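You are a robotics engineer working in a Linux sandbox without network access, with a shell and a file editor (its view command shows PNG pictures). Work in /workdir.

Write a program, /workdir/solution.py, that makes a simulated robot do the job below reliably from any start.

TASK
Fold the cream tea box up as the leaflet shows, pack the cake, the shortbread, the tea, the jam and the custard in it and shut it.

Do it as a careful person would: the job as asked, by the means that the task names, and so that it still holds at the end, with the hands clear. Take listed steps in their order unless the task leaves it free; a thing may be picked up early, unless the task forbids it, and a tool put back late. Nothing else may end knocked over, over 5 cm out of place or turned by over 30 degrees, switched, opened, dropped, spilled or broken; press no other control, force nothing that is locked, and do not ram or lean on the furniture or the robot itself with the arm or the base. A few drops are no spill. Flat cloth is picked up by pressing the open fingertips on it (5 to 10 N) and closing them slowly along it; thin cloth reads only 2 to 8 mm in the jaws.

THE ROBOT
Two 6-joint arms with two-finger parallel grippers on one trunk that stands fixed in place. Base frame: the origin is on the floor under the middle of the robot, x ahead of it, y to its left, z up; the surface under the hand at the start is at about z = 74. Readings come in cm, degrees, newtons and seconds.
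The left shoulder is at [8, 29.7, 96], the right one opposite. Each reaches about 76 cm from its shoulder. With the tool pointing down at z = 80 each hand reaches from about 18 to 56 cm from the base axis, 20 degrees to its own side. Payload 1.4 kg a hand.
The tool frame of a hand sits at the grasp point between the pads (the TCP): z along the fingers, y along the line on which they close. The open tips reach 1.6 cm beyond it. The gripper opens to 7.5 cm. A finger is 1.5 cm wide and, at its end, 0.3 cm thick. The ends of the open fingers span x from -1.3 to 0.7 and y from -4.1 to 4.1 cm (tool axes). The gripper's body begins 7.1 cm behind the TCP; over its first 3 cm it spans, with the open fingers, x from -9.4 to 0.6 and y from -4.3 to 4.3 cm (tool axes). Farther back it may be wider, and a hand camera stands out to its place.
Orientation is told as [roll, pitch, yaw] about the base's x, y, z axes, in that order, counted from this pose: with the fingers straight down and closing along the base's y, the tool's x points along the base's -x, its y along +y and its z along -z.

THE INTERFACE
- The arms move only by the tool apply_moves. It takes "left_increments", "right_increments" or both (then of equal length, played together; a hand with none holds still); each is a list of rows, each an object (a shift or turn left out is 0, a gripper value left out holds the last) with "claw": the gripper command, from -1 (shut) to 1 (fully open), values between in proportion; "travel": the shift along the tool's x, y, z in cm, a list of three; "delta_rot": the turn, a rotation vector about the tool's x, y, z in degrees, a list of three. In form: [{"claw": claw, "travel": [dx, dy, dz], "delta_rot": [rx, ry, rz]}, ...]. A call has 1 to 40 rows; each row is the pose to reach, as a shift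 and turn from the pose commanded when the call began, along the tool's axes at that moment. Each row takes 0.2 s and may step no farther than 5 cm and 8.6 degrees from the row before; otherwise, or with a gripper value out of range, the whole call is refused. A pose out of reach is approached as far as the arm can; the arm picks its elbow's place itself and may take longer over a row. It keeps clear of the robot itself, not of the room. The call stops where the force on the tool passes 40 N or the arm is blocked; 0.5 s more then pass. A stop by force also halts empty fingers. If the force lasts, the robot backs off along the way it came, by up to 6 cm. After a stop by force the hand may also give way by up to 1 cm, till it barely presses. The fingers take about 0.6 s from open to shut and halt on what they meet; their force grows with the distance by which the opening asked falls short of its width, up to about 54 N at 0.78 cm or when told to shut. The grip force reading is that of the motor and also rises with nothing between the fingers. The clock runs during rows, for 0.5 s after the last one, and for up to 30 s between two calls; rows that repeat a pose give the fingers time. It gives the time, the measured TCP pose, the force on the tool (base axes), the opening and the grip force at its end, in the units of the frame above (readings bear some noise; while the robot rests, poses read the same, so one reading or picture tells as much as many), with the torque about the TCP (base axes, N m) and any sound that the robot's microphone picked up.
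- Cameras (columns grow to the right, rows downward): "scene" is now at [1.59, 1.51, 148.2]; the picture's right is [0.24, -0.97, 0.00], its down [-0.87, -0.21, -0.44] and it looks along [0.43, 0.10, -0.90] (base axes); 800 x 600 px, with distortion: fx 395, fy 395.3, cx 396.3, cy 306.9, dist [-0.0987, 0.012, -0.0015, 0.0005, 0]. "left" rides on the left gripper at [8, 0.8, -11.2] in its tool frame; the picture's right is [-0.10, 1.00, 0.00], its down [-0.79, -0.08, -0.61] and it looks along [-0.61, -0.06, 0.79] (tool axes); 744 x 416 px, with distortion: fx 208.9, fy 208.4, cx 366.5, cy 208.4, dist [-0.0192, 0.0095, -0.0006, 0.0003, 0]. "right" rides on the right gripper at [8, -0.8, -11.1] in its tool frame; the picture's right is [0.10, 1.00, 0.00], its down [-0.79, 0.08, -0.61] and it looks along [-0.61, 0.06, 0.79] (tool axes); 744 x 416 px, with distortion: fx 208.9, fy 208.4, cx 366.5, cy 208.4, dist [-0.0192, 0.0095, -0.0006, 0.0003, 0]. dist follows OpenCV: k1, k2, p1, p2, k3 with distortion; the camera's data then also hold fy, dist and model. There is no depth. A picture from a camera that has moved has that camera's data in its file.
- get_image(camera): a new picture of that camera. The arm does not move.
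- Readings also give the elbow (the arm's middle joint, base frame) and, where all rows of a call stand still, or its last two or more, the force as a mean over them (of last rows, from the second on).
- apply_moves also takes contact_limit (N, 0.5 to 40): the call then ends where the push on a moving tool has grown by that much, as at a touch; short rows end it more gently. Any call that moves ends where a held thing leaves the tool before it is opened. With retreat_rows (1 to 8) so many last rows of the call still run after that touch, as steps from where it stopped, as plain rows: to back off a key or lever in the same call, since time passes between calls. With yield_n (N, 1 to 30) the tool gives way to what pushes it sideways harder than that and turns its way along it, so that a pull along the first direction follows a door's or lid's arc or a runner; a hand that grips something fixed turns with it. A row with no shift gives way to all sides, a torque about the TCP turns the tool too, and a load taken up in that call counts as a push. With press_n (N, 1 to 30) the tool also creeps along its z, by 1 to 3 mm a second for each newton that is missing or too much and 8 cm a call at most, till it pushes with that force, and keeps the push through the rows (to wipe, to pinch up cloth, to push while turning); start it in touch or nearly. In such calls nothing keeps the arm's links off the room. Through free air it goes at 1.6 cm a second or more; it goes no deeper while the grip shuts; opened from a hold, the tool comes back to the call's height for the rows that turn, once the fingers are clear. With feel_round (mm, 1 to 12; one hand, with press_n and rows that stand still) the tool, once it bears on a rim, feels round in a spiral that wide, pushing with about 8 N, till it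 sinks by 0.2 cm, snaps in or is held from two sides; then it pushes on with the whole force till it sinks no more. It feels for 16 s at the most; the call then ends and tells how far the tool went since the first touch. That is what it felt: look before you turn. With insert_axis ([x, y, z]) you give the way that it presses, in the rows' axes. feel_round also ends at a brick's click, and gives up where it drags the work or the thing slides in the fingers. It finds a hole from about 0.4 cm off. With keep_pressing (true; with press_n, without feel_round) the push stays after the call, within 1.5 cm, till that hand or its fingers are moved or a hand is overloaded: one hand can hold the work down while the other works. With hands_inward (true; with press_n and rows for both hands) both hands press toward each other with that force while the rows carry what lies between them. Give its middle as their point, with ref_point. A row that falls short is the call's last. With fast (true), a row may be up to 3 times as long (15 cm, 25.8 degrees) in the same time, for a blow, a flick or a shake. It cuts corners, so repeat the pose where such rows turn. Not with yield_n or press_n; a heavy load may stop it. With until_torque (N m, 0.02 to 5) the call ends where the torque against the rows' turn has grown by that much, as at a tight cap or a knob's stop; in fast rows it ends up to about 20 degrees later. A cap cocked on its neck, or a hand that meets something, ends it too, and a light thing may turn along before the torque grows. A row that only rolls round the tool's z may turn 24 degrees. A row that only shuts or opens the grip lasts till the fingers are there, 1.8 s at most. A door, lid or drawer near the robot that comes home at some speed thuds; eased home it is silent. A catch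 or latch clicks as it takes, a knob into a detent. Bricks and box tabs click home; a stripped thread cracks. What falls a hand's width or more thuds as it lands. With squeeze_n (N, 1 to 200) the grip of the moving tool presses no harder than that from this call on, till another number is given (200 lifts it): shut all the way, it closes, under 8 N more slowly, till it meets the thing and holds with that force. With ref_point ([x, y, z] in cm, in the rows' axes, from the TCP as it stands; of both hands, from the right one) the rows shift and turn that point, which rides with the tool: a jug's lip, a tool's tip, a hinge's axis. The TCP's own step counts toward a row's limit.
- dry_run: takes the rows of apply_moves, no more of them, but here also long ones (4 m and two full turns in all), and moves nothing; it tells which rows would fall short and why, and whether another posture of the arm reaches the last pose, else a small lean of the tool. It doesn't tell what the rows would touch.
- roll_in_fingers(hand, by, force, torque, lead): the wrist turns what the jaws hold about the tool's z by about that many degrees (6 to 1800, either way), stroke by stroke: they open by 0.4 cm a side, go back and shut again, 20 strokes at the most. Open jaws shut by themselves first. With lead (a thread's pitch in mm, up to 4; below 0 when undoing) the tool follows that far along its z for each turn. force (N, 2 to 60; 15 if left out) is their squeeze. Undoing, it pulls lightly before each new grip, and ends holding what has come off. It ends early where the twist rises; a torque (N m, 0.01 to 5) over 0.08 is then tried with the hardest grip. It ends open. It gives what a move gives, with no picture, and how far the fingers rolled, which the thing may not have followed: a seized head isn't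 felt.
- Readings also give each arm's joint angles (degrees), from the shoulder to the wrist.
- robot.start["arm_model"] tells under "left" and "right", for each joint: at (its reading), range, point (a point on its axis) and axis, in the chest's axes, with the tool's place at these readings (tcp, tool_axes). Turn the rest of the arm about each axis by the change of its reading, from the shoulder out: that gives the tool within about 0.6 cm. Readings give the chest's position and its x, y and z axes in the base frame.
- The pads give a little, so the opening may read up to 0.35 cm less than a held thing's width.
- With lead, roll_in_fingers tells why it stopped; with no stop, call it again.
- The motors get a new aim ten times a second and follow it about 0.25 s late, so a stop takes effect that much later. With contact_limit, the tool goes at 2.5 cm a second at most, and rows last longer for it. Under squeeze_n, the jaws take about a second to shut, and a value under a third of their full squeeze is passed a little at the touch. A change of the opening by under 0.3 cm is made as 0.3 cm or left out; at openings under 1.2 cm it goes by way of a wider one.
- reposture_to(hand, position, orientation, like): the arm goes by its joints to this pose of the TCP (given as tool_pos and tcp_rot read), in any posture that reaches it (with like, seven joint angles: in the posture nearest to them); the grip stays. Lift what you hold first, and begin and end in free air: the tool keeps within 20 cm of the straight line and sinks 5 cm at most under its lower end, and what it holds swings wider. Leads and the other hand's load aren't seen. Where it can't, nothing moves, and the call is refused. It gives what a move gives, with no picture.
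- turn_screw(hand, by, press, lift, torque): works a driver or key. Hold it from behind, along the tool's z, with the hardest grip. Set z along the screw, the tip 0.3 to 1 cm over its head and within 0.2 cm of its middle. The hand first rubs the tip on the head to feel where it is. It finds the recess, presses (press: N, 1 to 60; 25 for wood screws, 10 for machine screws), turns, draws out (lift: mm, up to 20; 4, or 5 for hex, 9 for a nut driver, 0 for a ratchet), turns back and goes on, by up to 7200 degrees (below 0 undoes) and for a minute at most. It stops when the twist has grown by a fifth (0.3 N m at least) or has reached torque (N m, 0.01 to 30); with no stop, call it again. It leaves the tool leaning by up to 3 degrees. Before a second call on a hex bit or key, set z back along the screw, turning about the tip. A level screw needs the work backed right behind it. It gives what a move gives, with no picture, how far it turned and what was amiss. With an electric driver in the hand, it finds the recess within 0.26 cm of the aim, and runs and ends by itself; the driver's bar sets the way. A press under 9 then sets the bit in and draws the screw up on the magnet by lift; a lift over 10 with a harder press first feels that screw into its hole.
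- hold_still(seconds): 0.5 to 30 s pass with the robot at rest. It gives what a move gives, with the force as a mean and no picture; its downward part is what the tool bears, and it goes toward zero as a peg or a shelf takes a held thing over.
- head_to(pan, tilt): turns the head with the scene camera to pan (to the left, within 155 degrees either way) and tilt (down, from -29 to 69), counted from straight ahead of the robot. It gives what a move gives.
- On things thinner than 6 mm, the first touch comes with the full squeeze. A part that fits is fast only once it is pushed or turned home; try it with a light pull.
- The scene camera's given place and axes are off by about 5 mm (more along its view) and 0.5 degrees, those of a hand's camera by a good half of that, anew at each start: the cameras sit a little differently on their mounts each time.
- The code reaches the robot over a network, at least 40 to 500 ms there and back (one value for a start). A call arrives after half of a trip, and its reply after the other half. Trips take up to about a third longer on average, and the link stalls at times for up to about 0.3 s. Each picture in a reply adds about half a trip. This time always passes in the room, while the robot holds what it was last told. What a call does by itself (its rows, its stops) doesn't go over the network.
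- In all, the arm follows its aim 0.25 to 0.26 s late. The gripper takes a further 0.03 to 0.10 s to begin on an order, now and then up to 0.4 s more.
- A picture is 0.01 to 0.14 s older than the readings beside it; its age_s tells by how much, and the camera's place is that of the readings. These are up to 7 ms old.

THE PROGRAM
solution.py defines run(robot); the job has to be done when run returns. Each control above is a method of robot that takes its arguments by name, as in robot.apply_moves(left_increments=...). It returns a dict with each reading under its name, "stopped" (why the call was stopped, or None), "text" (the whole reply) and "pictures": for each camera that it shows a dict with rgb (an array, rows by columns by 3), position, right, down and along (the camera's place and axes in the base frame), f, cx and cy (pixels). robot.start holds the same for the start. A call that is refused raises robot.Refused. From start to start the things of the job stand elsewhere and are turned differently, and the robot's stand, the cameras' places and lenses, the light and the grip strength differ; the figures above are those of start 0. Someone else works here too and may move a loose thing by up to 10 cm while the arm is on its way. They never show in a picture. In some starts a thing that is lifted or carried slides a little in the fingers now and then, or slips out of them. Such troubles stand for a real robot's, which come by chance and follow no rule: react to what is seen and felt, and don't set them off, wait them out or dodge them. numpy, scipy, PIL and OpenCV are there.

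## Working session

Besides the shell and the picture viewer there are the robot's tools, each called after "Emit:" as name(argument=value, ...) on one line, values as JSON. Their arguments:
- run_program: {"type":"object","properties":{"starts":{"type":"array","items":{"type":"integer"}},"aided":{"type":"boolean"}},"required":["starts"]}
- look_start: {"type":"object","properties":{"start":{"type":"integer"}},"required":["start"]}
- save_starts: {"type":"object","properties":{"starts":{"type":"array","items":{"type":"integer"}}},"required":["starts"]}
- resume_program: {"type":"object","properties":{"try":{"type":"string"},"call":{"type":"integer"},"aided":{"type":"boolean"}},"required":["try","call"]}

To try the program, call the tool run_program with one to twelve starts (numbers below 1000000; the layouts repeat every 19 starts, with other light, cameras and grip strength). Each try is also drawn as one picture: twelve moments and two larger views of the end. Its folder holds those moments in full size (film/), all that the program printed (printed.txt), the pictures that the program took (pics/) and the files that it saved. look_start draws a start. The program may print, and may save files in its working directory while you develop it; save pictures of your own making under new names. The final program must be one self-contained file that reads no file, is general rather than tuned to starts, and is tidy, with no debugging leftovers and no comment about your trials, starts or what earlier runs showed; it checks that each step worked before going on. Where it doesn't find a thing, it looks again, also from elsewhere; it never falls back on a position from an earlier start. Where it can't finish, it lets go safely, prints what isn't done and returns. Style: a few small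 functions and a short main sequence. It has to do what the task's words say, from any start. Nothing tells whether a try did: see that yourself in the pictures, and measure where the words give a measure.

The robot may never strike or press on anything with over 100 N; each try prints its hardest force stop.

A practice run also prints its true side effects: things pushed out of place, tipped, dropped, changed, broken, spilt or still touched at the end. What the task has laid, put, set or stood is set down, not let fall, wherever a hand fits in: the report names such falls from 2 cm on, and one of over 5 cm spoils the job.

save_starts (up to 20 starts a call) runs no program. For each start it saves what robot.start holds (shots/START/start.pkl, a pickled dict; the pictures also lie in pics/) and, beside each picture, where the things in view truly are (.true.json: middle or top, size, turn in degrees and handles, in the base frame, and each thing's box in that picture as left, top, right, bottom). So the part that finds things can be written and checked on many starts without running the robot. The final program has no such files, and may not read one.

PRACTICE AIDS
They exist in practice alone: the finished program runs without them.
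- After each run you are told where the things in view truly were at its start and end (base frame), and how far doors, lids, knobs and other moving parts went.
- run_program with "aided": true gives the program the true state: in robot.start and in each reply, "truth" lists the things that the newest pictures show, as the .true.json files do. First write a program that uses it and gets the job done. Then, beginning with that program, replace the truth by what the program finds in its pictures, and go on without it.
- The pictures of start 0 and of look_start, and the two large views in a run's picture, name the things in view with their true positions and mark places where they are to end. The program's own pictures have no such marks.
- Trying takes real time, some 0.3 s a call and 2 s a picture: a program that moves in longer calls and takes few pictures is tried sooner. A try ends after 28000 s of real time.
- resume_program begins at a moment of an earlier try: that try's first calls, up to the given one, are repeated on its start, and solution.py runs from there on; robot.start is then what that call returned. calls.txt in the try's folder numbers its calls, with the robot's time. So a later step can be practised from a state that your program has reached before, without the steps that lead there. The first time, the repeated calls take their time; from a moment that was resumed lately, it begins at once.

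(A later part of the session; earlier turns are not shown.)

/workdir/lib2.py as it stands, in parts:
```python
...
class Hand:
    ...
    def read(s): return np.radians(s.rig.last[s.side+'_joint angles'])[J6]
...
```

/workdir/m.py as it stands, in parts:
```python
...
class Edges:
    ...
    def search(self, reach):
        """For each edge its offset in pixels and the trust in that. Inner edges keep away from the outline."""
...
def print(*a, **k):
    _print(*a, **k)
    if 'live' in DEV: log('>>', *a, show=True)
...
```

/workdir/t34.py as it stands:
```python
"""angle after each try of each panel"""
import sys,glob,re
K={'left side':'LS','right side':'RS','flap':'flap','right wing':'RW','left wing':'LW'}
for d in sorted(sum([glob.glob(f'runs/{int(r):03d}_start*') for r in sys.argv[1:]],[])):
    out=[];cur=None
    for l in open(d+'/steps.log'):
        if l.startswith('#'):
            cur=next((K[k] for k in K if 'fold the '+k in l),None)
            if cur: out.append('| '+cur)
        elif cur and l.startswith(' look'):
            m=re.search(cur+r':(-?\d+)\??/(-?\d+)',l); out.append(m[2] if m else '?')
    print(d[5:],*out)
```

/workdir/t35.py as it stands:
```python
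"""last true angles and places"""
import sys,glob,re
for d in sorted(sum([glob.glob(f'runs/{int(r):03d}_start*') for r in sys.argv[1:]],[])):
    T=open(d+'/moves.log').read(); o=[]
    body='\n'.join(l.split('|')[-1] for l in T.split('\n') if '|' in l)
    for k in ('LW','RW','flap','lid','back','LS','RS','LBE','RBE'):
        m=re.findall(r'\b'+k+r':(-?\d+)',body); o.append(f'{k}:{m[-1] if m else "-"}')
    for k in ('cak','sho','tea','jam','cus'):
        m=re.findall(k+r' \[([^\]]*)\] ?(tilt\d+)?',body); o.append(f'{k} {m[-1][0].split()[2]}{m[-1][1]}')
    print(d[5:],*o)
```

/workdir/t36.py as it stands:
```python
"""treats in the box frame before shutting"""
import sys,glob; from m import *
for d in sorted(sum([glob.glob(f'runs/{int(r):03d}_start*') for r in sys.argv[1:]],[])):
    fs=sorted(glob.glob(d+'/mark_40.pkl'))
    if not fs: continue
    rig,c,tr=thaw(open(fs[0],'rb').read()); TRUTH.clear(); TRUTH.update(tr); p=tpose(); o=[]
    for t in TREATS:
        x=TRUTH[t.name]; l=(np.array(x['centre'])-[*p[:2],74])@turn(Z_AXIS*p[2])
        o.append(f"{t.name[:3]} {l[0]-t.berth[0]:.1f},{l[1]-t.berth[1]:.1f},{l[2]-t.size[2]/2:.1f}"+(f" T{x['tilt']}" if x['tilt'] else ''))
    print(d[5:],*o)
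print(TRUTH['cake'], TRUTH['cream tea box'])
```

Emit:
run_program(starts=[77,78,82,83,85,86,89,90,92,93], aided=true)

```text
start 77: the program ran to its end; ended at 1617 s after 854 calls; force stops 0; side effects: none; picture: runs/089_start77/film.png
truly, at the start (base frame, cm): cream tea box middle [33.1, -22.9, 74.1], turned 177.0 degrees; cake middle [52.2, -2.5, 75.2], turned -24.0 degrees; cream tea box inside top [33.1, -23.1, 74.3], turned 177.0 degrees; shortbread middle [36.6, 24.0, 75.0], turned -44.0 degrees; tea middle [21.9, 7.5, 74.9], turned -141.0 degrees; jam middle [31.8, 7.8, 75.0], turned -10.0 degrees; custard middle [41.8, 1.2, 75.2], turned -22.0 degrees; cream tea box front wall middle [33.6, -12.1, 74.1], turned to -0.0 degrees (shut 90.0, open 0.0); cream tea box wall top middle [33.8, -9.1, 74.1], turned to -0.0 degrees (shut 90.0, open 0.0); cream tea box inner wall middle [33.9, -6.2, 74.1], turned to -0.0 degrees (shut 90.0, open 0.0); cream tea box right front ear middle [21.3, -11.6, 74.1], turned to -0.0 degrees (shut 90.0, open 0.0); cream tea box right side middle [20.8, -22.3, 74.1], turned to 0.0 degrees (shut 90.0, open 0.0); cream tea box left front ear middle [45.9, -12.8, 74.1], turned to -0.0 degrees (shut 90.0, open 0.0); cream tea box left side middle [45.4, -23.5, 74.1], turned to 0.0 degrees (shut 90.0, open 0.0); cream tea box back wall middle [32.6, -33.7, 74.1], turned to -0.0 degrees (shut 90.0, open 0.0); cream tea box right back ear middle [20.3, -33.1, 74.1], turned to 0.0 degrees (shut 90.0, open 0.0)
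truly, at the end (base frame, cm): cream tea box middle [35.4, 1.6, 74.1], turned -180.0 degrees; cream tea box wall top middle [35.3, 9.5, 79.5], turned to 89.5 degrees (shut 90.0, open 0.0); cream tea box front wall middle [35.3, 9.8, 76.8], turned to 89.5 degrees (shut 90.0, open 0.0); leaflet middle [63.7, -38.5, 87.3], turned -89.0 degrees
truly, parts that move: cream tea box front wall turns from 90 (shut) to 0 (open) degrees: -0 at the start, -0.1 to 90.5 on the way, 89.5 at the end; cream tea box wall top turns from 90 (shut) to 0 (open) degrees: -0 at the start, -0 to 98.3 on the way, 89.5 at the end; cream tea box inner wall turns from 90 (shut) to 0 (open) degrees: -0 at the start, -0 to 110 on the way, 89.8 at the end; cream tea box right front ear turns from 90 (shut) to 0 (open) degrees: -0 at the start, -29.9 to 152.2 on the way, 89.6 at the end; cream tea box right side turns from 90 (shut) to 0 (open) degrees: 0 at the start, 0 to 148.6 on the way, 89.7 at the end; cream tea box left front ear turns from 90 (shut) to 0 (open) degrees: -0 at the start, -27.3 to 158.4 on the way, 89.6 at the end; cream tea box left side turns from 90 (shut) to 0 (open) degrees: 0 at the start, 0 to 147.5 on the way, 89.2 at the end; cream tea box back wall turns from 90 (shut) to 0 (open) degrees: -0 at the start, -1.7 to 90.7 on the way, 88.2 at the end
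The box is folded, packed and shut.

start 78: the program ran to its end; ended at 1395 s after 818 calls; force stops 0; side effects: none; picture: runs/089_start78/film.png
truly, at the start (base frame, cm): cream tea box middle [42.8, -23.3, 74.1], turned 172.0 degrees; cake middle [35.3, 20.6, 75.2], turned 132.0 degrees; cream tea box inside top [42.8, -23.5, 74.3], turned 172.0 degrees; shortbread middle [26.8, 9.7, 75.0], turned 113.0 degrees; tea middle [55.1, 5.8, 74.9], turned 168.0 degrees; jam middle [44.3, 3.0, 75.0], turned -103.0 degrees; custard middle [27.2, -0.9, 75.2], turned -121.0 degrees; cream tea box right side middle [30.6, -21.7, 74.1], turned to 0.0 degrees (shut 90.0, open 0.0); cream tea box right front ear middle [32.1, -11.0, 74.1], turned to -0.0 degrees (shut 90.0, open 0.0); cream tea box front wall middle [44.3, -12.5, 74.1], turned to -0.0 degrees (shut 90.0, open 0.0); cream tea box right back ear middle [29.2, -32.3, 74.1], turned to 0.0 degrees (shut 90.0, open 0.0); cream tea box wall top middle [44.6, -9.6, 74.1], turned to -0.0 degrees (shut 90.0, open 0.0); cream tea box back wall middle [41.4, -34.0, 74.1], turned to -0.0 degrees (shut 90.0, open 0.0); cream tea box inner wall middle [45.0, -6.7, 74.1], turned to -0.0 degrees (shut 90.0, open 0.0); cream tea box left side middle [55.0, -24.9, 74.1], turned to 0.0 degrees (shut 90.0, open 0.0); cream tea box left front ear middle [56.4, -14.2, 74.1], turned to -0.0 degrees (shut 90.0, open 0.0)
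truly, at the end (base frame, cm): cream tea box middle [35.5, 1.6, 74.1], turned 176.0 degrees; cream tea box wall top middle [36.1, 9.4, 79.5], turned to 89.0 degrees (shut 90.0, open 0.0); cream tea box front wall middle [36.1, 9.7, 76.8], turned to 89.5 degrees (shut 90.0, open 0.0); cream tea box lid flap middle [36.0, 8.6, 77.8], turned to 88.9 degrees (shut 90.0, open 0.0); cream tea box inner wall middle [36.0, 9.0, 76.9], turned to 90.2 degrees (shut 90.0, open 0.0)
truly, parts that move: cream tea box right side turns from 90 (shut) to 0 (open) degrees: 0 at the start, 0 to 149.5 on the way, 89.1 at the end; cream tea box right front ear turns from 90 (shut) to 0 (open) degrees: -0 at the start, -33.6 to 152.9 on the way, 89.6 at the end; cream tea box front wall turns from 90 (shut) to 0 (open) degrees: -0 at the start, -0.1 to 90.5 on the way, 89.5 at the end; cream tea box right back ear turns from 90 (shut) to 0 (open) degrees: 0 at the start, -34 to 165 on the way, 89.4 at the end; cream tea box wall top turns from 90 (shut) to 0 (open) degrees: -0 at the start, -0 to 98.3 on the way, 89 at the end; cream tea box back wall turns from 90 (shut) to 0 (open) degrees: -0 at the start, -1.5 to 90.7 on the way, 87.5 at the end; cream tea box inner wall turns from 90 (shut) to 0 (open) degrees: -0 at the start, -0 to 108.1 on the way, 90.2 at the end; cream tea box left side turns from 90 (shut) to 0 (open) degrees: 0 at the start, 0 to 155.7 on the way, 91.3 at the end
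The box is folded, packed and shut.

start 82: the program ran to its end; ended at 1536 s after 830 calls; force stops 0; side effects: none; picture: runs/089_start82/film.png
truly, at the start (base frame, cm): cream tea box middle [41.8, -16.9, 74.1], turned 175.0 degrees; cake middle [59.2, 16.5, 75.2], turned -120.0 degrees; cream tea box inside top [41.7, -17.1, 74.3], turned 175.0 degrees; shortbread middle [54.1, 6.3, 75.0], turned 3.0 degrees; tea middle [46.9, 18.9, 74.9], turned -174.0 degrees; jam middle [38.0, 13.2, 75.0], turned 6.0 degrees; custard middle [50.8, 12.2, 75.2], turned -87.0 degrees; cream tea box right side middle [29.5, -15.8, 74.1], turned to 0.0 degrees (shut 90.0, open 0.0); cream tea box right front ear middle [30.5, -5.1, 74.1], turned to -0.0 degrees (shut 90.0, open 0.0); cream tea box right back ear middle [28.5, -26.5, 74.1], turned to 0.0 degrees (shut 90.0, open 0.0); cream tea box front wall middle [42.8, -6.1, 74.1], turned to -0.0 degrees (shut 90.0, open 0.0); cream tea box wall top middle [43.0, -3.2, 74.1], turned to -0.0 degrees (shut 90.0, open 0.0); cream tea box back wall middle [40.8, -27.7, 74.1], turned to -0.0 degrees (shut 90.0, open 0.0); cream tea box inner wall middle [43.3, -0.2, 74.1], turned to -0.0 degrees (shut 90.0, open 0.0); cream tea box right lid wing middle [28.6, -37.3, 74.1], turned to 0.0 degrees (shut 90.0, open 0.0); cream tea box left side middle [54.0, -18.0, 74.1], turned to 0.0 degrees (shut 90.0, open 0.0)
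truly, at the end (base frame, cm): cream tea box inside top [36.3, 1.2, 74.3], turned 179.0 degrees; cream tea box wall top middle [36.5, 9.2, 79.5], turned to 90.0 degrees (shut 90.0, open 0.0); cream tea box front wall middle [36.5, 9.5, 76.8], turned to 89.5 degrees (shut 90.0, open 0.0); cream tea box inner wall middle [36.5, 8.8, 76.8], turned to 89.3 degrees (shut 90.0, open 0.0); cream tea box lid flap middle [36.4, 8.3, 76.7], turned to 85.7 degrees (shut 90.0, open 0.0)
truly, parts that move: cream tea box right side turns from 90 (shut) to 0 (open) degrees: 0 at the start, 0 to 148.3 on the way, 89.7 at the end; cream tea box right front ear turns from 90 (shut) to 0 (open) degrees: -0 at the start, -28.4 to 153.8 on the way, 89.6 at the end; cream tea box right back ear turns from 90 (shut) to 0 (open) degrees: 0 at the start, -28.8 to 166.1 on the way, 90 at the end; cream tea box front wall turns from 90 (shut) to 0 (open) degrees: -0 at the start, -0.1 to 90.5 on the way, 89.5 at the end; cream tea box wall top turns from 90 (shut) to 0 (open) degrees: -0 at the start, -0 to 98 on the way, 90 at the end; cream tea box back wall turns from 90 (shut) to 0 (open) degrees: -0 at the start, -2.2 to 90.7 on the way, 87.8 at the end; cream tea box inner wall turns from 90 (shut) to 0 (open) degrees: -0 at the start, -0 to 109.8 on the way, 89.3 at the end; cream tea box right lid wing turns from 90 (shut) to 0 (open) degrees: 0 at the start, 0 to 162.3 on the way, 96.6 at the end
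The box is folded, packed and shut.

start 83: the program ran to its end; ended at 1551 s after 886 calls; force stops 0; side effects: none; picture: runs/089_start83/film.png
truly, at the start (base frame, cm): cream tea box middle [48.2, -12.0, 74.1], turned 176.0 degrees; cake middle [52.2, 27.4, 75.2], turned 39.0 degrees; cream tea box inside top [48.2, -12.2, 74.3], turned 176.0 degrees; shortbread middle [61.7, 10.4, 75.0], turned 109.0 degrees; tea middle [34.5, 14.9, 74.9], turned 125.0 degrees; jam middle [43.3, 13.1, 75.0], turned 170.0 degrees; custard middle [32.3, 23.3, 75.2], turned 75.0 degrees; cream tea box right side middle [35.9, -11.1, 74.1], turned to 0.0 degrees (shut 90.0, open 0.0); cream tea box right front ear middle [36.7, -0.4, 74.1], turned to -0.0 degrees (shut 90.0, open 0.0); cream tea box right back ear middle [35.1, -21.8, 74.1], turned to 0.0 degrees (shut 90.0, open 0.0); cream tea box front wall middle [49.0, -1.2, 74.1], turned to -0.0 degrees (shut 90.0, open 0.0); cream tea box wall top middle [49.2, 1.8, 74.1], turned to -0.0 degrees (shut 90.0, open 0.0); cream tea box inner wall middle [49.4, 4.7, 74.1], turned to -0.0 degrees (shut 90.0, open 0.0); cream tea box back wall middle [47.4, -22.8, 74.1], turned to -0.0 degrees (shut 90.0, open 0.0); cream tea box right lid wing middle [35.4, -32.6, 74.1], turned to 0.0 degrees (shut 90.0, open 0.0); cream tea box lid middle [46.6, -33.1, 74.1], turned to 0.0 degrees (shut 90.0, open 0.0)
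truly, at the end (base frame, cm): cream tea box middle [36.7, 1.4, 74.1], turned 180.0 degrees; cream tea box wall top middle [36.8, 9.3, 79.5], turned to 88.9 degrees (shut 90.0, open 0.0); cream tea box front wall middle [36.8, 9.6, 76.8], turned to 89.5 degrees (shut 90.0, open 0.0)
truly, parts that move: cream tea box right side turns from 90 (shut) to 0 (open) degrees: 0 at the start, 0 to 147.4 on the way, 89.6 at the end; cream tea box right front ear turns from 90 (shut) to 0 (open) degrees: -0 at the start, -27.2 to 153.3 on the way, 89.6 at the end; cream tea box right back ear turns from 90 (shut) to 0 (open) degrees: 0 at the start, -27.5 to 163.7 on the way, 91.2 at the end; cream tea box front wall turns from 90 (shut) to 0 (open) degrees: -0 at the start, -0.1 to 90.8 on the way, 89.5 at the end; cream tea box wall top turns from 90 (shut) to 0 (open) degrees: -0 at the start, -0 to 98.2 on the way, 88.9 at the end; cream tea box inner wall turns from 90 (shut) to 0 (open) degrees: -0 at the start, -0 to 102.8 on the way, 90.3 at the end; cream tea box back wall turns from 90 (shut) to 0 (open) degrees: -0 at the start, -1.8 to 90.7 on the way, 87.7 at the end; cream tea box right lid wing turns from 90 (shut) to 0 (open) degrees: 0 at the start, 0 to 157.9 on the way, 94 at the end
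The box is folded, packed and shut.

start 85: the program ran to its end; ended at 1500 s after 849 calls; force stops 0; side effects: none; picture: runs/089_start85/film.png
truly, at the start (base frame, cm): cream tea box middle [39.3, -10.7, 74.1], turned 177.0 degrees; cake middle [24.3, 31.7, 75.2], turned 40.0 degrees; cream tea box inside top [39.3, -10.8, 74.3], turned 177.0 degrees; shortbread middle [30.7, 14.3, 75.0], turned -126.0 degrees; tea middle [47.9, 35.7, 74.9], turned -82.0 degrees; jam middle [53.2, 17.2, 75.0], turned -121.0 degrees; custard middle [43.6, 19.3, 75.2], turned 138.0 degrees; cream tea box right front ear middle [27.6, 0.8, 74.1], turned to -0.0 degrees (shut 90.0, open 0.0); cream tea box right side middle [27.0, -10.0, 74.1], turned to 0.0 degrees (shut 90.0, open 0.0); cream tea box front wall middle [39.9, 0.2, 74.1], turned to -0.0 degrees (shut 90.0, open 0.0); cream tea box wall top middle [40.1, 3.1, 74.1], turned to -0.0 degrees (shut 90.0, open 0.0); cream tea box inner wall middle [40.2, 6.1, 74.1], turned to -0.0 degrees (shut 90.0, open 0.0); cream tea box right back ear middle [26.4, -20.7, 74.1], turned to 0.0 degrees (shut 90.0, open 0.0); cream tea box back wall middle [38.7, -21.5, 74.1], turned to -0.0 degrees (shut 90.0, open 0.0); cream tea box left front ear middle [52.2, -0.6, 74.1], turned to -0.0 degrees (shut 90.0, open 0.0); cream tea box left side middle [51.6, -11.3, 74.1], turned to 0.0 degrees (shut 90.0, open 0.0)
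truly, at the end (base frame, cm): cream tea box middle [35.4, 0.4, 74.1], turned 177.0 degrees; cream tea box wall top middle [35.8, 8.3, 79.5], turned to 89.7 degrees (shut 90.0, open 0.0); cream tea box front wall middle [35.8, 8.6, 76.8], turned to 89.5 degrees (shut 90.0, open 0.0); cream tea box lid flap middle [35.8, 7.4, 77.8], turned to 89.0 degrees (shut 90.0, open 0.0); cream tea box inner wall middle [35.8, 7.9, 76.8], turned to 89.5 degrees (shut 90.0, open 0.0)
truly, parts that move: cream tea box right front ear turns from 90 (shut) to 0 (open) degrees: -0 at the start, -35.2 to 147.8 on the way, 89.6 at the end; cream tea box right side turns from 90 (shut) to 0 (open) degrees: 0 at the start, 0 to 149.9 on the way, 89.9 at the end; cream tea box front wall turns from 90 (shut) to 0 (open) degrees: -0 at the start, -0.1 to 90.5 on the way, 89.5 at the end; cream tea box wall top turns from 90 (shut) to 0 (open) degrees: -0 at the start, -0 to 97.7 on the way, 89.7 at the end; cream tea box inner wall turns from 90 (shut) to 0 (open) degrees: -0 at the start, -0 to 108.3 on the way, 89.5 at the end; cream tea box right back ear turns from 90 (shut) to 0 (open) degrees: 0 at the start, -35.6 to 164.8 on the way, 89.6 at the end; cream tea box back wall turns from 90 (shut) to 0 (open) degrees: -0 at the start, -2.1 to 90.7 on the way, 87.5 at the end; cream tea box left front ear turns from 90 (shut) to 0 (open) degrees: -0 at the start, -73.5 to 157.9 on the way, 89.6 at the end
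The box is folded, packed and shut.

start 86: the program ran to its end; ended at 1870 s after 909 calls; force stops 0; side effects: none; picture: runs/089_start86/film.png
truly, at the start (base frame, cm): cream tea box middle [44.5, -21.6, 74.1], turned -173.0 degrees; cake middle [53.9, 15.2, 75.2], turned -110.0 degrees; cream tea box inside top [44.5, -21.8, 74.3], turned -173.0 degrees; shortbread middle [62.6, 8.1, 75.0], turned 43.0 degrees; tea middle [48.0, 6.6, 74.9], turned 102.0 degrees; jam middle [37.3, 3.1, 75.0], turned 55.0 degrees; custard middle [38.2, 12.0, 75.2], turned 160.0 degrees; cream tea box right front ear middle [31.1, -12.4, 74.1], turned to -0.0 degrees (shut 90.0, open 0.0); cream tea box right side middle [32.3, -23.0, 74.1], turned to 0.0 degrees (shut 90.0, open 0.0); cream tea box front wall middle [43.3, -10.9, 74.1], turned to -0.0 degrees (shut 90.0, open 0.0); cream tea box wall top middle [42.9, -7.9, 74.1], turned to -0.0 degrees (shut 90.0, open 0.0); cream tea box inner wall middle [42.6, -5.0, 74.1], turned to -0.0 degrees (shut 90.0, open 0.0); cream tea box right back ear middle [33.6, -33.7, 74.1], turned to 0.0 degrees (shut 90.0, open 0.0); cream tea box left front ear middle [55.5, -9.5, 74.1], turned to -0.0 degrees (shut 90.0, open 0.0); cream tea box back wall middle [45.8, -32.4, 74.1], turned to -0.0 degrees (shut 90.0, open 0.0); cream tea box left side middle [56.8, -20.2, 74.1], turned to 0.0 degrees (shut 90.0, open 0.0)
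truly, at the end (base frame, cm): cream tea box inside top [37.0, 0.3, 74.3], turned 178.0 degrees; cream tea box wall top middle [37.3, 8.3, 79.5], turned to 90.2 degrees (shut 90.0, open 0.0); cream tea box front wall middle [37.3, 8.6, 76.8], turned to 89.5 degrees (shut 90.0, open 0.0); cream tea box inner wall middle [37.2, 7.9, 76.8], turned to 89.0 degrees (shut 90.0, open 0.0)
truly, parts that move: cream tea box right front ear turns from 90 (shut) to 0 (open) degrees: -0 at the start, -30.3 to 153.1 on the way, 89.6 at the end; cream tea box right side turns from 90 (shut) to 0 (open) degrees: 0 at the start, 0 to 148.7 on the way, 89.7 at the end; cream tea box front wall turns from 90 (shut) to 0 (open) degrees: -0 at the start, -0.1 to 90.6 on the way, 89.5 at the end; cream tea box wall top turns from 90 (shut) to 0 (open) degrees: -0 at the start, -0 to 98.2 on the way, 90.2 at the end; cream tea box inner wall turns from 90 (shut) to 0 (open) degrees: -0 at the start, -1.3 to 105.7 on the way, 89 at the end; cream tea box right back ear turns from 90 (shut) to 0 (open) degrees: 0 at the start, -30.7 to 164.9 on the way, 89.7 at the end; cream tea box left front ear turns from 90 (shut) to 0 (open) degrees: -0 at the start, -27.8 to 159.8 on the way, 89.6 at the end; cream tea box back wall turns from 90 (shut) to 0 (open) degrees: -0 at the start, -1.6 to 90.7 on the way, 87.8 at the end
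The box is folded, packed and shut.

start 89: the program ran to its end; ended at 1524 s after 807 calls; force stops 0; side effects: none; picture: runs/089_start89/film.png
truly, at the start (base frame, cm): cream tea box middle [41.0, -4.9, 74.1], turned -149.0 degrees; cake middle [55.2, 13.0, 75.2], turned -178.0 degrees; cream tea box inside top [41.1, -5.0, 74.3], turned -149.0 degrees; shortbread middle [64.5, 20.8, 75.0], turned 15.0 degrees; tea middle [34.1, 24.0, 74.9], turned 130.0 degrees; jam middle [47.1, 27.6, 75.0], turned 160.0 degrees; custard middle [48.7, 35.7, 75.2], turned 73.0 degrees; cream tea box right front ear middle [24.9, -2.0, 74.1], turned to -0.0 degrees (shut 90.0, open 0.0); cream tea box right side middle [30.4, -11.2, 74.1], turned to 0.0 degrees (shut 90.0, open 0.0); cream tea box front wall middle [35.4, 4.4, 74.1], turned to -0.0 degrees (shut 90.0, open 0.0); cream tea box wall top middle [33.8, 6.9, 74.1], turned to -0.0 degrees (shut 90.0, open 0.0); cream tea box inner wall middle [32.3, 9.5, 74.1], turned to -0.0 degrees (shut 90.0, open 0.0); cream tea box right back ear middle [36.0, -20.4, 74.1], turned to 0.0 degrees (shut 90.0, open 0.0); cream tea box back wall middle [46.6, -14.1, 74.1], turned to -0.0 degrees (shut 90.0, open 0.0); cream tea box left front ear middle [45.9, 10.7, 74.1], turned to -0.0 degrees (shut 90.0, open 0.0); cream tea box left side middle [51.5, 1.5, 74.1], turned to 0.0 degrees (shut 90.0, open 0.0)
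truly, at the end (base frame, cm): cream tea box wall top middle [36.7, 8.9, 79.5], turned to 89.6 degrees (shut 90.0, open 0.0)
truly, parts that move: cream tea box right front ear turns from 90 (shut) to 0 (open) degrees: -0 at the start, -32.4 to 153.2 on the way, 89.6 at the end; cream tea box right side turns from 90 (shut) to 0 (open) degrees: 0 at the start, 0 to 149.2 on the way, 89.9 at the end; cream tea box front wall turns from 90 (shut) to 0 (open) degrees: -0 at the start, -0.1 to 90.5 on the way, 89.5 at the end; cream tea box wall top turns from 90 (shut) to 0 (open) degrees: -0 at the start, -0 to 98.4 on the way, 89.6 at the end; cream tea box inner wall turns from 90 (shut) to 0 (open) degrees: -0 at the start, -0.2 to 110 on the way, 89.7 at the end; cream tea box right back ear turns from 90 (shut) to 0 (open) degrees: 0 at the start, -32.8 to 166.3 on the way, 89.5 at the end; cream tea box back wall turns from 90 (shut) to 0 (open) degrees: -0 at the start, -1.6 to 90.7 on the way, 87.7 at the end; cream tea box left front ear turns from 90 (shut) to 0 (open) degrees: -0 at the start, -37.5 to 155.7 on the way, 89.6 at the end
The box is folded, packed and shut.

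start 90: the program ran to its end; ended at 1519 s after 863 calls; force stops 0; side effects: none; picture: runs/089_start90/film.png
truly, at the start (base frame, cm): cream tea box middle [31.5, -12.4, 74.1], turned 175.0 degrees; cake middle [48.8, 9.8, 75.2], turned -103.0 degrees; cream tea box inside top [31.5, -12.6, 74.3], turned 175.0 degrees; shortbread middle [46.7, 30.6, 75.0], turned -154.0 degrees; tea middle [26.0, 15.7, 74.9], turned 72.0 degrees; jam middle [35.7, 18.8, 75.0], turned 156.0 degrees; custard middle [32.5, 31.4, 75.2], turned 44.0 degrees; cream tea box front wall middle [32.5, -1.7, 74.1], turned to -0.0 degrees (shut 90.0, open 0.0); cream tea box wall top middle [32.7, 1.3, 74.1], turned to -0.0 degrees (shut 90.0, open 0.0); cream tea box right front ear middle [20.2, -0.7, 74.1], turned to -0.0 degrees (shut 90.0, open 0.0); cream tea box right side middle [19.3, -11.4, 74.1], turned to 0.0 degrees (shut 90.0, open 0.0); cream tea box inner wall middle [33.0, 4.2, 74.1], turned to -0.0 degrees (shut 90.0, open 0.0); cream tea box left front ear middle [44.7, -2.8, 74.1], turned to -0.0 degrees (shut 90.0, open 0.0); cream tea box left side middle [43.8, -13.5, 74.1], turned to 0.0 degrees (shut 90.0, open 0.0); cream tea box back wall middle [30.6, -23.2, 74.1], turned to -0.0 degrees (shut 90.0, open 0.0); cream tea box right back ear middle [18.4, -22.1, 74.1], turned to 0.0 degrees (shut 90.0, open 0.0)
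truly, at the end (base frame, cm): cream tea box middle [37.0, 1.1, 74.1], turned 180.0 degrees; cream tea box wall top middle [37.0, 9.0, 79.5], turned to 90.1 degrees (shut 90.0, open 0.0); cream tea box front wall middle [37.0, 9.3, 76.8], turned to 89.5 degrees (shut 90.0, open 0.0); cream tea box lid flap middle [37.0, 8.2, 77.7], turned to 88.7 degrees (shut 90.0, open 0.0); cream tea box inner wall middle [37.0, 8.6, 76.8], turned to 89.1 degrees (shut 90.0, open 0.0)
truly, parts that move: cream tea box front wall turns from 90 (shut) to 0 (open) degrees: -0 at the start, -0.1 to 90.6 on the way, 89.5 at the end; cream tea box wall top turns from 90 (shut) to 0 (open) degrees: -0 at the start, -0 to 98.2 on the way, 90.1 at the end; cream tea box right front ear turns from 90 (shut) to 0 (open) degrees: -0 at the start, -31 to 153.6 on the way, 89.6 at the end; cream tea box right side turns from 90 (shut) to 0 (open) degrees: 0 at the start, 0 to 148.9 on the way, 89.8 at the end; cream tea box inner wall turns from 90 (shut) to 0 (open) degrees: -0 at the start, -0 to 108.1 on the way, 89.1 at the end; cream tea box left front ear turns from 90 (shut) to 0 (open) degrees: -0 at the start, -71.8 to 162.4 on the way, 89.6 at the end; cream tea box left side turns from 90 (shut) to 0 (open) degrees: 0 at the start, 0 to 160.4 on the way, 91.4 at the end; cream tea box back wall turns from 90 (shut) to 0 (open) degrees: -0 at the start, -1.5 to 90.7 on the way, 87.6 at the end
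The box is folded, packed and shut.

start 92: the program ran to its end; ended at 1724 s after 845 calls; force stops 0; side effects: none; picture: runs/089_start92/film.png
truly, at the start (base frame, cm): cream tea box middle [28.1, -14.9, 74.1], turned 174.0 degrees; cake middle [54.6, 18.5, 75.2], turned 78.0 degrees; cream tea box inside top [28.1, -15.1, 74.3], turned 174.0 degrees; shortbread middle [38.5, 10.9, 75.0], turned -24.0 degrees; tea middle [22.0, 13.4, 74.9], turned -13.0 degrees; jam middle [34.5, 18.1, 75.0], turned -138.0 degrees; custard middle [32.5, 29.8, 75.2], turned 160.0 degrees; cream tea box front wall middle [29.3, -4.2, 74.1], turned to -0.0 degrees (shut 90.0, open 0.0); cream tea box wall top middle [29.6, -1.2, 74.1], turned to -0.0 degrees (shut 90.0, open 0.0); cream tea box inner wall middle [29.9, 1.7, 74.1], turned to -0.0 degrees (shut 90.0, open 0.0); cream tea box right front ear middle [17.1, -2.9, 74.1], turned to -0.0 degrees (shut 90.0, open 0.0); cream tea box left front ear middle [41.5, -5.6, 74.1], turned to -0.0 degrees (shut 90.0, open 0.0); cream tea box right side middle [15.9, -13.6, 74.1], turned to -0.0 degrees (shut 90.0, open 0.0); cream tea box left side middle [40.4, -16.3, 74.1], turned to 0.0 degrees (shut 90.0, open 0.0); cream tea box back wall middle [27.0, -25.7, 74.1], turned to -0.0 degrees (shut 90.0, open 0.0); cream tea box right back ear middle [14.7, -24.3, 74.1], turned to 0.0 degrees (shut 90.0, open 0.0)
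truly, at the end (base frame, cm): cream tea box middle [37.1, 1.3, 74.1], turned 175.0 degrees; cream tea box wall top middle [37.8, 9.1, 79.5], turned to 89.7 degrees (shut 90.0, open 0.0); cream tea box front wall middle [37.8, 9.5, 76.8], turned to 89.5 degrees (shut 90.0, open 0.0); cream tea box lid flap middle [37.7, 8.3, 77.8], turned to 89.1 degrees (shut 90.0, open 0.0); cream tea box inner wall middle [37.7, 8.8, 76.8], turned to 89.5 degrees (shut 90.0, open 0.0)
truly, parts that move: cream tea box front wall turns from 90 (shut) to 0 (open) degrees: -0 at the start, -0.1 to 90.5 on the way, 89.5 at the end; cream tea box wall top turns from 90 (shut) to 0 (open) degrees: -0 at the start, -0 to 98.3 on the way, 89.7 at the end; cream tea box inner wall turns from 90 (shut) to 0 (open) degrees: -0 at the start, -0.5 to 107.4 on the way, 89.5 at the end; cream tea box right front ear turns from 90 (shut) to 0 (open) degrees: -0 at the start, -58.1 to 152 on the way, 89.6 at the end; cream tea box left front ear turns from 90 (shut) to 0 (open) degrees: -0 at the start, -29.7 to 163.3 on the way, 89.6 at the end; cream tea box right side turns from 90 (shut) to 0 (open) degrees: -0 at the start, -0 to 156.2 on the way, 91.3 at the end; cream tea box left side turns from 90 (shut) to 0 (open) degrees: 0 at the start, 0 to 148.6 on the way, 89.2 at the end; cream tea box back wall turns from 90 (shut) to 0 (open) degrees: -0 at the start, -1.6 to 90.7 on the way, 87.5 at the end
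Stopped while trying to pack the cake: the fingers are empty
The box is folded, packed and shut.

start 93: the program ran to its end; ended at 1551 s after 932 calls; force stops 0; side effects: none; picture: runs/089_start93/film.png
truly, at the start (base frame, cm): cream tea box middle [45.8, -20.6, 74.1], turned 158.0 degrees; cake middle [55.6, 10.3, 75.2], turned 27.0 degrees; cream tea box inside top [45.7, -20.7, 74.3], turned 158.0 degrees; shortbread middle [45.9, 26.9, 75.0], turned -150.0 degrees; tea middle [25.7, 1.8, 74.9], turned 9.0 degrees; jam middle [27.1, 13.5, 75.0], turned -6.0 degrees; custard middle [36.0, 16.0, 75.2], turned -116.0 degrees; cream tea box right side middle [34.4, -15.9, 74.1], turned to 0.0 degrees (shut 90.0, open 0.0); cream tea box right front ear middle [38.5, -5.9, 74.1], turned to -0.0 degrees (shut 90.0, open 0.0); cream tea box right back ear middle [30.3, -25.8, 74.1], turned to 0.0 degrees (shut 90.0, open 0.0); cream tea box front wall middle [49.9, -10.6, 74.1], turned to -0.0 degrees (shut 90.0, open 0.0); cream tea box wall top middle [51.1, -7.8, 74.1], turned to -0.0 degrees (shut 90.0, open 0.0); cream tea box back wall middle [41.7, -30.6, 74.1], turned to -0.0 degrees (shut 90.0, open 0.0); cream tea box inner wall middle [52.2, -5.1, 74.1], turned to -0.0 degrees (shut 90.0, open 0.0); cream tea box right lid wing middle [27.2, -36.1, 74.1], turned to 0.0 degrees (shut 90.0, open 0.0); cream tea box lid middle [37.7, -40.1, 74.1], turned to 0.0 degrees (shut 90.0, open 0.0)
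truly, at the end (base frame, cm): cream tea box middle [35.8, 1.1, 74.1], turned 175.0 degrees; cream tea box wall top middle [36.4, 8.9, 79.5], turned to 88.3 degrees (shut 90.0, open 0.0); cream tea box front wall middle [36.5, 9.2, 76.8], turned to 89.5 degrees (shut 90.0, open 0.0); cream tea box inner wall middle [36.4, 8.5, 76.9], turned to 90.9 degrees (shut 90.0, open 0.0); cream tea box lid flap middle [36.4, 8.1, 77.5], turned to 88.1 degrees (shut 90.0, open 0.0)
truly, parts that move: cream tea box right side turns from 90 (shut) to 0 (open) degrees: 0 at the start, 0 to 148.8 on the way, 89.7 at the end; cream tea box right front ear turns from 90 (shut) to 0 (open) degrees: -0 at the start, -30.7 to 148.2 on the way, 89.6 at the end; cream tea box right back ear turns from 90 (shut) to 0 (open) degrees: 0 at the start, -31.1 to 164.3 on the way, 89.7 at the end; cream tea box front wall turns from 90 (shut) to 0 (open) degrees: -0 at the start, -0.1 to 90.5 on the way, 89.5 at the end; cream tea box wall top turns from 90 (shut) to 0 (open) degrees: -0 at the start, -0 to 98.2 on the way, 88.3 at the end; cream tea box back wall turns from 90 (shut) to 0 (open) degrees: -0 at the start, -1.5 to 90.7 on the way, 87.6 at the end; cream tea box inner wall turns from 90 (shut) to 0 (open) degrees: -0 at the start, -0 to 110 on the way, 90.9 at the end; cream tea box right lid wing turns from 90 (shut) to 0 (open) degrees: 0 at the start, 0 to 157.9 on the way, 94 at the end
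The box is folded, packed and shut.
```

```bash
cd /workdir; python3 t35.py 89 | cut -c1-200; python3 t36.py 89 | cut -c1-200; python3 t34.py 89 | cut -c1-160; grep -h -B3 -A2 "fingers are empty" runs/089_start92/moves.log | cut -c1-200
```

```text
089_start77 LW:98 RW:96 flap:88 lid:92 back:87 LS:89 RS:89 LBE:89 RBE:90 cak 75.5 sho 75.3 tea 75.2 jam 75.3 cus 75.5
089_start78 LW:96 RW:95 flap:89 lid:90 back:87 LS:92 RS:89 LBE:91 RBE:91 cak 75.5 sho 75.3 tea 75.2 jam 75.3 cus 75.5
089_start82 LW:96 RW:97 flap:86 lid:94 back:88 LS:88 RS:89 LBE:89 RBE:89 cak 75.5 sho 75.3 tea 75.2 jam 75.3 cus 75.5
089_start83 LW:92 RW:95 flap:88 lid:92 back:88 LS:92 RS:90 LBE:91 RBE:92 cak 75.5 sho 75.3 tea 75.2 jam 75.3 cus 75.5
089_start85 LW:101 RW:94 flap:89 lid:89 back:88 LS:92 RS:88 LBE:90 RBE:90 cak 75.5 sho 75.3 tea 75.2 jam 75.3 cus 75.5
089_start86 LW:101 RW:96 flap:85 lid:94 back:87 LS:90 RS:90 LBE:90 RBE:90 cak 75.5 sho 75.3 tea 75.2 jam 75.3 cus 75.5
089_start89 LW:95 RW:95 flap:86 lid:94 back:88 LS:92 RS:90 LBE:91 RBE:90 cak 75.5 sho 75.3 tea 75.2 jam 75.3 cus 75.5
089_start90 LW:96 RW:94 flap:89 lid:90 back:88 LS:92 RS:90 LBE:92 RBE:91 cak 75.5 sho 75.3 tea 75.2 jam 75.3 cus 75.5
089_start92 LW:97 RW:97 flap:89 lid:89 back:87 LS:89 RS:92 LBE:91 RBE:91 cak 75.5 sho 75.3 tea 75.2 jam 75.3 cus 75.5
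089_start93 LW:95 RW:94 flap:88 lid:92 back:87 LS:92 RS:90 LBE:91 RBE:90 cak 75.5 sho 75.3 tea 75.2 jam 75.3 cus 75.5
089_start77 cak 0.1,0.4,0.3 sho 0.4,0.3,0.3 tea 0.4,0.1,0.3 jam 0.0,0.3,0.3 cus 0.4,0.3,0.3
089_start78 cak -0.1,0.1,0.3 sho 0.1,0.2,0.3 tea 0.5,0.3,0.3 jam -0.1,0.2,0.3 cus 0.3,0.2,0.3
089_start82 cak 0.1,0.1,0.3 sho 0.2,-0.0,0.3 tea 0.2,-0.1,0.3 jam 0.1,0.1,0.3 cus 0.3,0.4,0.3
089_start83 cak 0.1,0.2,0.3 sho -0.0,0.1,0.3 tea -0.2,0.0,0.3 jam -0.2,0.1,0.3 cus -0.1,0.2,0.3
089_start85 cak 0.5,0.2,0.3 sho -0.1,0.3,0.3 tea 0.5,0.1,0.3 jam -0.0,0.2,0.3 cus 0.1,0.0,0.3
089_start86 cak 0.1,-0.0,0.3 sho 0.2,0.0,0.3 tea 0.6,-0.1,0.3 jam -0.1,-0.1,0.3 cus 0.2,-0.2,0.3
089_start89 cak 0.2,0.3,0.3 sho 0.2,-0.0,0.3 tea 0.6,0.0,0.3 jam 0.0,0.1,0.3 cus 0.0,0.1,0.3
089_start90 cak 0.3,0.2,0.3 sho 0.4,0.1,0.3 tea 0.5,0.0,0.3 jam 0.1,0.1,0.3 cus 0.2,0.1,0.3
089_start92 cak -0.0,0.1,0.3 sho 0.2,0.1,0.3 tea 0.7,-0.2,0.3 jam -0.1,-0.2,0.3 cus 0.1,0.1,0.3
089_start93 cak 0.7,0.2,0.3 sho 0.2,0.3,0.3 tea 0.2,0.4,0.3 jam -0.0,0.2,0.3 cus -0.1,0.1,0.3
{'name': 'cake', 'centre': [39.8, -2.9, 75.5], 'size': [7.0, 4.0, 2.4], 'yaw': -5.0, 'tilt': 0, 'foot_top_z': [74.3, 76.7], 'call': 896} {'name': 'cream tea box', 'centre': [35.7, 0.6, 74.1], 'size': 
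089_start77 | LS 14 29 91 | RS 15 23 89 | flap 17 58 | RW 14 24 93 | LW 15 16 101
089_start78 | LS 15 95 | RS 14 20 89 | flap 16 57 | RW 19 93 | LW 15 63 99
089_start82 | LS 15 24 90 | RS 15 24 88 | flap 17 59 | RW 24 95 | LW 14 25 99
089_start83 | LS 16 99 | RS 14 24 88 | flap 1 3 15 53 | RW 3 19 92 | LW 5 5 8 16 16 96
089_start85 | LS 15 99 | RS 14 17 90 | flap 12 18 56 | RW 14 15 91 | LW 12 27 101
089_start86 | LS 12 23 92 | RS 22 89 | flap 16 62 | RW 23 92 | LW 12 39 104
089_start89 | LS 16 92 | RS 19 89 | flap 16 57 | RW 17 95 | LW 11 16 98
089_start90 | LS 5 17 99 | RS 14 19 89 | flap 1 8 25 55 | RW 3 20 91 | LW 13 16 99
089_start92 | LS 14 20 92 | RS 16 92 | flap 17 59 | RW 15 22 95 | LW 16 98
089_start93 | LS 5 7 17 99 | RS 10 17 89 | flap 13 16 56 | RW 13 20 95 | LW 9 16 97
649 close+2 l aim [-0.1 35.9 0.5] tips [-0.7 37.9 0.1] [0.8 34.1 0.3] F [-1. -0. 2.] w 4.07 2.1 |
 !! 650 put+12 stopped in row 3 (left hand): the held thing left the tool
651 put+12 l aim [-0. 35.9 6.7] tips [0.2 36. 6.9] F [-1. -0. -3.] w 0.1 0.1 | cak [39.7 36. 75.2] 
>> Stopped while trying to pack the cake: the fingers are empty
653 let_go+7 l aim [-0. 35.9 12.] tips [0.1 36.7 11.9] [0.6 35.2 12.] F [-0. -0. -2.] w 1.58 0.0 |
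654 let_go+7 r aim [-11. -50.5 24.] tips [-11.7 -47.9 24.] [-11.5 -52.4 24.] F [-3. 2. -3.] w 4.52 0.0 |
```

```bash
cd /workdir; cat > t39.py <<'E'
"""stepwise cake grips"""
import sys,glob,re
for d in sorted(sum([glob.glob(f'runs/{int(r):03d}_start*') for r in sys.argv[1:]],[])):
    L=open(d+'/moves.log').read().split('\n'); seq=[]
    for i,l in enumerate(L):
        if re.match(r'\d+ close\+',l): seq.append('/'.join(re.search(r' w (\S+) (\S+)',l).groups()))
        elif seq:
            if len(seq)>1:
                after=[('!' if '!!' in m else '/'.join(re.search(r' w (\S+) (\S+)',m).groups())) for m in L[i:i+5] if 'put+1' in m]
                tilt=re.findall(r'tilt\d+',' '.join(L[i:i+6]))
                print(d[10:],*seq[1:-1:2][-3:],'shut',seq[-1],'|',after[0],after[-1],*tilt)
            seq=[]
E
python3 t39.py 89; grep -B14 "!! 650" runs/089_start92/moves.log | cut -c1-130
```

```text
tart77 4.05/1.8 4.24/0.0 4.0/3.2 shut 4.0/2.9 | 3.97/2.2 3.97/1.9 tilt7 tilt5 tilt6
tart77 3.97/2.0 4.08/0.1 3.89/6.0 shut 3.89/6.0 | 3.89/5.5 3.89/5.9 tilt1 tilt1 tilt1
tart78 4.05/0.1 4.27/0.2 4.0/2.6 shut 4.0/2.1 | 4.0/2.2 4.0/1.8 tilt1 tilt1 tilt1 tilt1 tilt1
tart82 4.09/0.1 4.31/0.1 4.03/2.4 shut 4.03/2.0 | 4.03/1.9 4.03/1.8 tilt1 tilt1
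tart82 4.0/0.0 4.0/0.3 3.94/2.8 shut 3.94/2.6 | 3.94/2.8 3.94/2.4 tilt1 tilt1 tilt2 tilt1 tilt1
tart83 4.0/0.4 4.01/0.3 3.96/3.0 shut 3.95/2.8 | 3.95/2.6 3.95/2.6 tilt2 tilt1
tart85 4.12/0.0 4.03/0.3 3.99/3.2 shut 3.99/2.0 | 3.99/2.5 3.99/2.7 tilt2 tilt1 tilt1 tilt1 tilt2
tart85 4.03/0.8 4.22/0.1 3.99/2.6 shut 3.99/3.1 | 3.99/2.8 3.99/3.2 tilt2 tilt1 tilt1 tilt2 tilt1 tilt1
tart86 4.26/0.1 3.97/1.4 3.95/4.0 shut 3.95/3.5 | 3.95/3.5 3.95/3.5 tilt1 tilt1 tilt1 tilt1 tilt1
tart86 4.03/0.1 4.05/0.9 3.97/2.2 shut 3.97/2.3 | 3.97/2.0 3.97/2.5 tilt1 tilt1 tilt1 tilt1 tilt1
tart89 4.01/0.5 4.01/0.4 3.97/2.8 shut 3.97/2.6 | 3.97/2.9 3.97/2.8 tilt1 tilt1
tart89 4.01/0.2 4.22/0.1 3.97/2.7 shut 3.97/2.6 | 3.97/2.0 3.97/1.8 tilt2 tilt1 tilt2 tilt1 tilt1
tart90 4.0/0.0 4.21/0.0 3.96/2.3 shut 3.96/2.1 | 3.96/1.7 3.96/2.6 tilt1 tilt1 tilt1
tart90 4.0/1.2 4.21/0.0 3.96/2.8 shut 3.96/2.0 | 3.96/2.8 3.96/1.9 tilt1 tilt1 tilt1 tilt2 tilt1
tart92 4.18/0.1 4.28/0.1 4.03/2.6 shut 4.01/2.2 | 3.78/4.9 3.88/6.3 tilt1 tilt2 tilt2 tilt1
tart92 4.12/1.2 4.31/0.0 4.07/2.1 shut 4.07/2.1 | ! 0.1/0.1
tart92 4.1/0.3 4.1/0.2 4.05/2.4 shut 4.05/1.7 | 4.03/1.7 4.03/1.5 tilt2 tilt1 tilt1 tilt1
tart93 4.09/0.0 4.09/0.2 4.04/2.2 shut 4.04/2.2 | 3.93/5.4 3.93/5.4 tilt2 tilt1 tilt1
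tart93 4.32/0.1 4.02/0.5 3.98/2.2 shut 3.98/2.8 | 3.98/2.2 3.98/2.6 tilt1 tilt1 tilt2 tilt1
636 pick+8 l aim [-0.1 35.9 0.5] tips [-1.1 39.5 0.3] [1.6 32.5 0.7] F [1. 0. 1.] w 7.5 0.0 |
637 close+2 l aim [-0.1 35.9 0.5] tips [-0.7 38.2 0.3] [1. 33.7 0.5] F [-1. -2. 3.] w 4.81 0.1 |
638 close+2 l aim [-0.1 35.9 0.5] tips [-0.7 38.1 0.3] [0.9 34. 0.5] F [-2. -1. 2.] w 4.41 0.0 |
639 close+2 l aim [-0.1 35.9 0.5] tips [-0.8 38.3 0.2] [1. 33.7 0.4] F [-2. -1. 2.] w 4.9 0.1 |
640 close+2 l aim [-0.1 35.9 0.5] tips [-0.6 38. 0.2] [0.9 34.1 0.4] F [-2. -1. 2.] w 4.2 0.0 |
641 close+2 l aim [-0.1 35.9 0.5] tips [-0.7 38.3 0.2] [1. 33.8 0.4] F [-2. -1. 1.] w 4.81 0.0 |
642 close+2 l aim [-0.1 35.9 0.5] tips [-0.7 38.1 0.2] [0.9 34. 0.4] F [-1. -0. 2.] w 4.41 0.0 |
643 close+2 l aim [-0.1 35.9 0.5] tips [-0.7 38.3 0.2] [1. 33.8 0.4] F [-2. -0. 1.] w 4.81 0.2 |
644 close+2 l aim [-0.1 35.9 0.5] tips [-0.6 37.9 0.2] [0.9 34.1 0.4] F [-0. -0. 1.] w 4.12 1.2 |
645 close+2 l aim [-0.1 35.9 0.5] tips [-0.7 38.2 0.2] [1. 33.8 0.4] F [-1. -0. 1.] w 4.71 0.1 |
646 close+2 l aim [-0.1 35.9 0.5] tips [-0.6 38. 0.2] [0.9 34. 0.4] F [-1. 1. 1.] w 4.31 0.0 |
647 close+2 l aim [-0.1 35.9 0.5] tips [-0.7 38.2 0.2] [1. 33.8 0.4] F [-1. -0. 0.] w 4.71 0.1 |
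648 close+2 l aim [-0.1 35.9 0.5] tips [-0.6 37.9 0.2] [0.9 34.1 0.4] F [-2. 0. 2.] w 4.07 2.1 |
649 close+2 l aim [-0.1 35.9 0.5] tips [-0.7 37.9 0.1] [0.8 34.1 0.3] F [-1. -0. 2.] w 4.07 2.1 |
 !! 650 put+12 stopped in row 3 (left hand): the held thing left the tool
```

View /workdir/runs/089_start92/film.png

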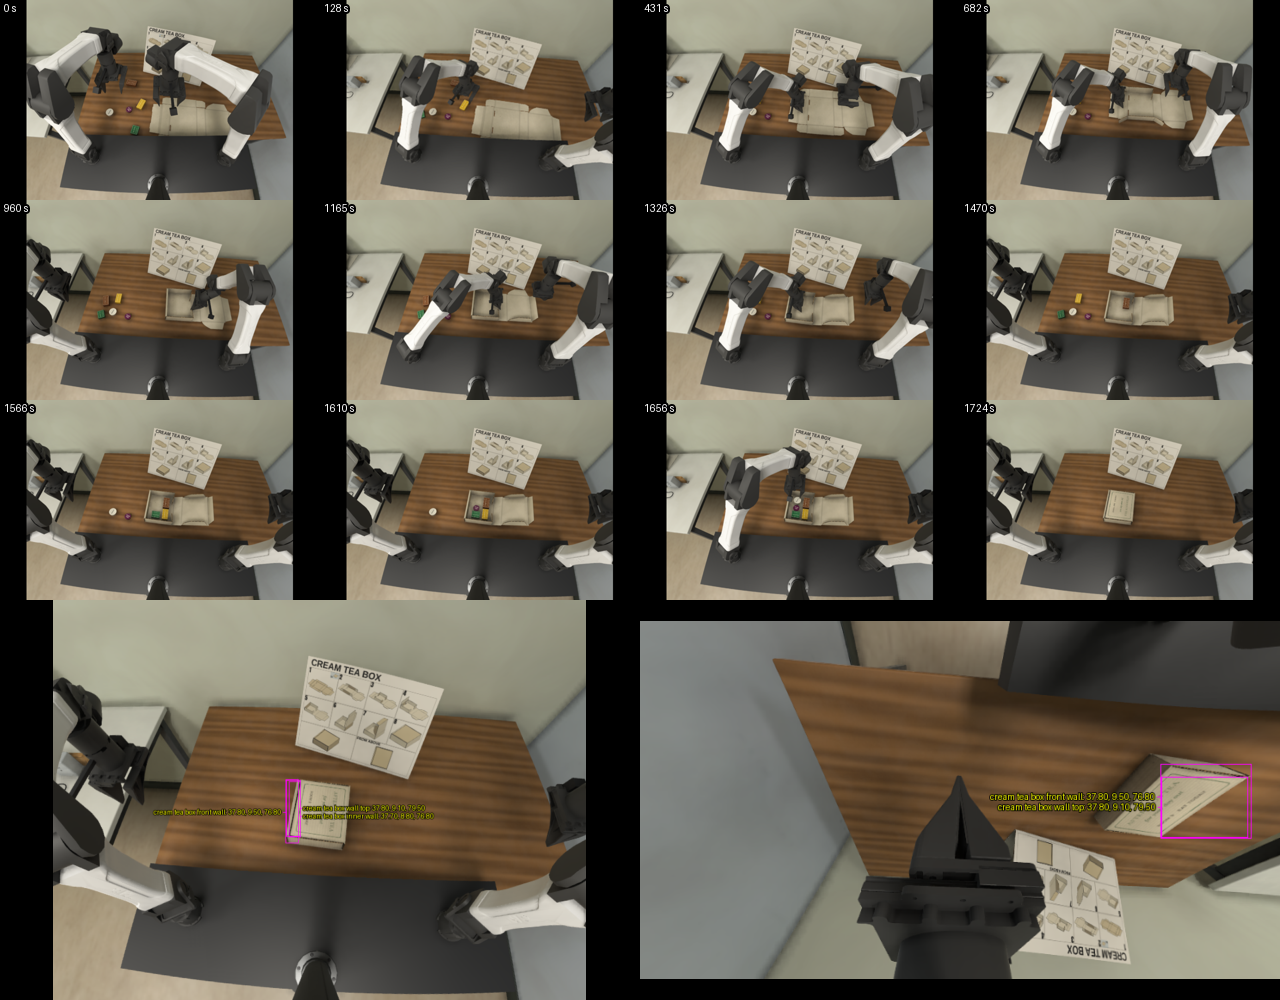

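```bash
cd /workdir; for d in runs/08{2,3,9}_start*; do n=$(grep -n "#.*shut the lid" $d/moves.log | head -1 | cut -d: -f1); [ -n "$n" ] && echo ${d:5} $(tail -n +$n $d/moves.log | awk '/tuck_flap\+2[2-9]| act\+|look /{print}' | sed -E 's/^[0-9]+ (tuck_flap|act)\+[0-9]+ .*\|/\1/; s/^ *look [0-9]+ [0-9.]+ .*err \[[^]]*\]/LOOK/' | grep -o -E "^act|LOOK|lid:[0-9?/]+|back:[0-9?]+/[0-9]+" | tr '\n' ' '); done | cut -c1-200
```

```text
082_start47 LOOK back:88/87 lid:91/91
082_start48 LOOK back:88/87 lid:90/91 act act act act lid:94 LOOK back:88/87 lid:94/94
082_start50 LOOK back:88/87 lid:91/91
082_start51 LOOK back:88/87 lid:91/91
082_start52 LOOK back:88/87 lid:90/90 act act act act lid:94 LOOK back:88/88 lid:94/94
082_start53 LOOK back:88/87 lid:92/93
082_start55 LOOK back:88/87 lid:90/90 act lid:95 LOOK back:88/88 lid:95/94
082_start62 LOOK back:88/87 lid:90/91
082_start63 LOOK back:88/87 lid:90/91
083_start57 LOOK back:88/88 lid:94/94
083_start58 LOOK back:88/87 lid:90/90
083_start59 LOOK back:88/87 lid:91/91
083_start60 LOOK back:88/87 lid:90/91
083_start61 LOOK back:87/87 lid:89/89 act act act act lid:95 LOOK back:88/88 lid:95/95
083_start64 LOOK back:88/87 lid:90/91
083_start65 LOOK back:88/87 lid:90/90
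083_start68 LOOK back:88/87 lid:90/90
083_start75 LOOK back:88/87 lid:91/91
089_start77 LOOK back:88/88 lid:92/92
089_start78 LOOK back:88/87 lid:90/90
089_start82 LOOK back:87/87 lid:90/90 act lid:94 LOOK back:88/88 lid:94/94
089_start83 LOOK back:88/88 lid:92/91
089_start85 LOOK back:88/87 lid:90/90
089_start86 LOOK back:88/87 lid:90/90 act act act act act lid:94 LOOK back:88/88 lid:94/94
089_start89 LOOK back:88/88 lid:94/93
089_start90 LOOK back:88/87 lid:91/91
089_start92 LOOK back:88/87 lid:90/91
089_start93 LOOK back:88/87 lid:92/92
```

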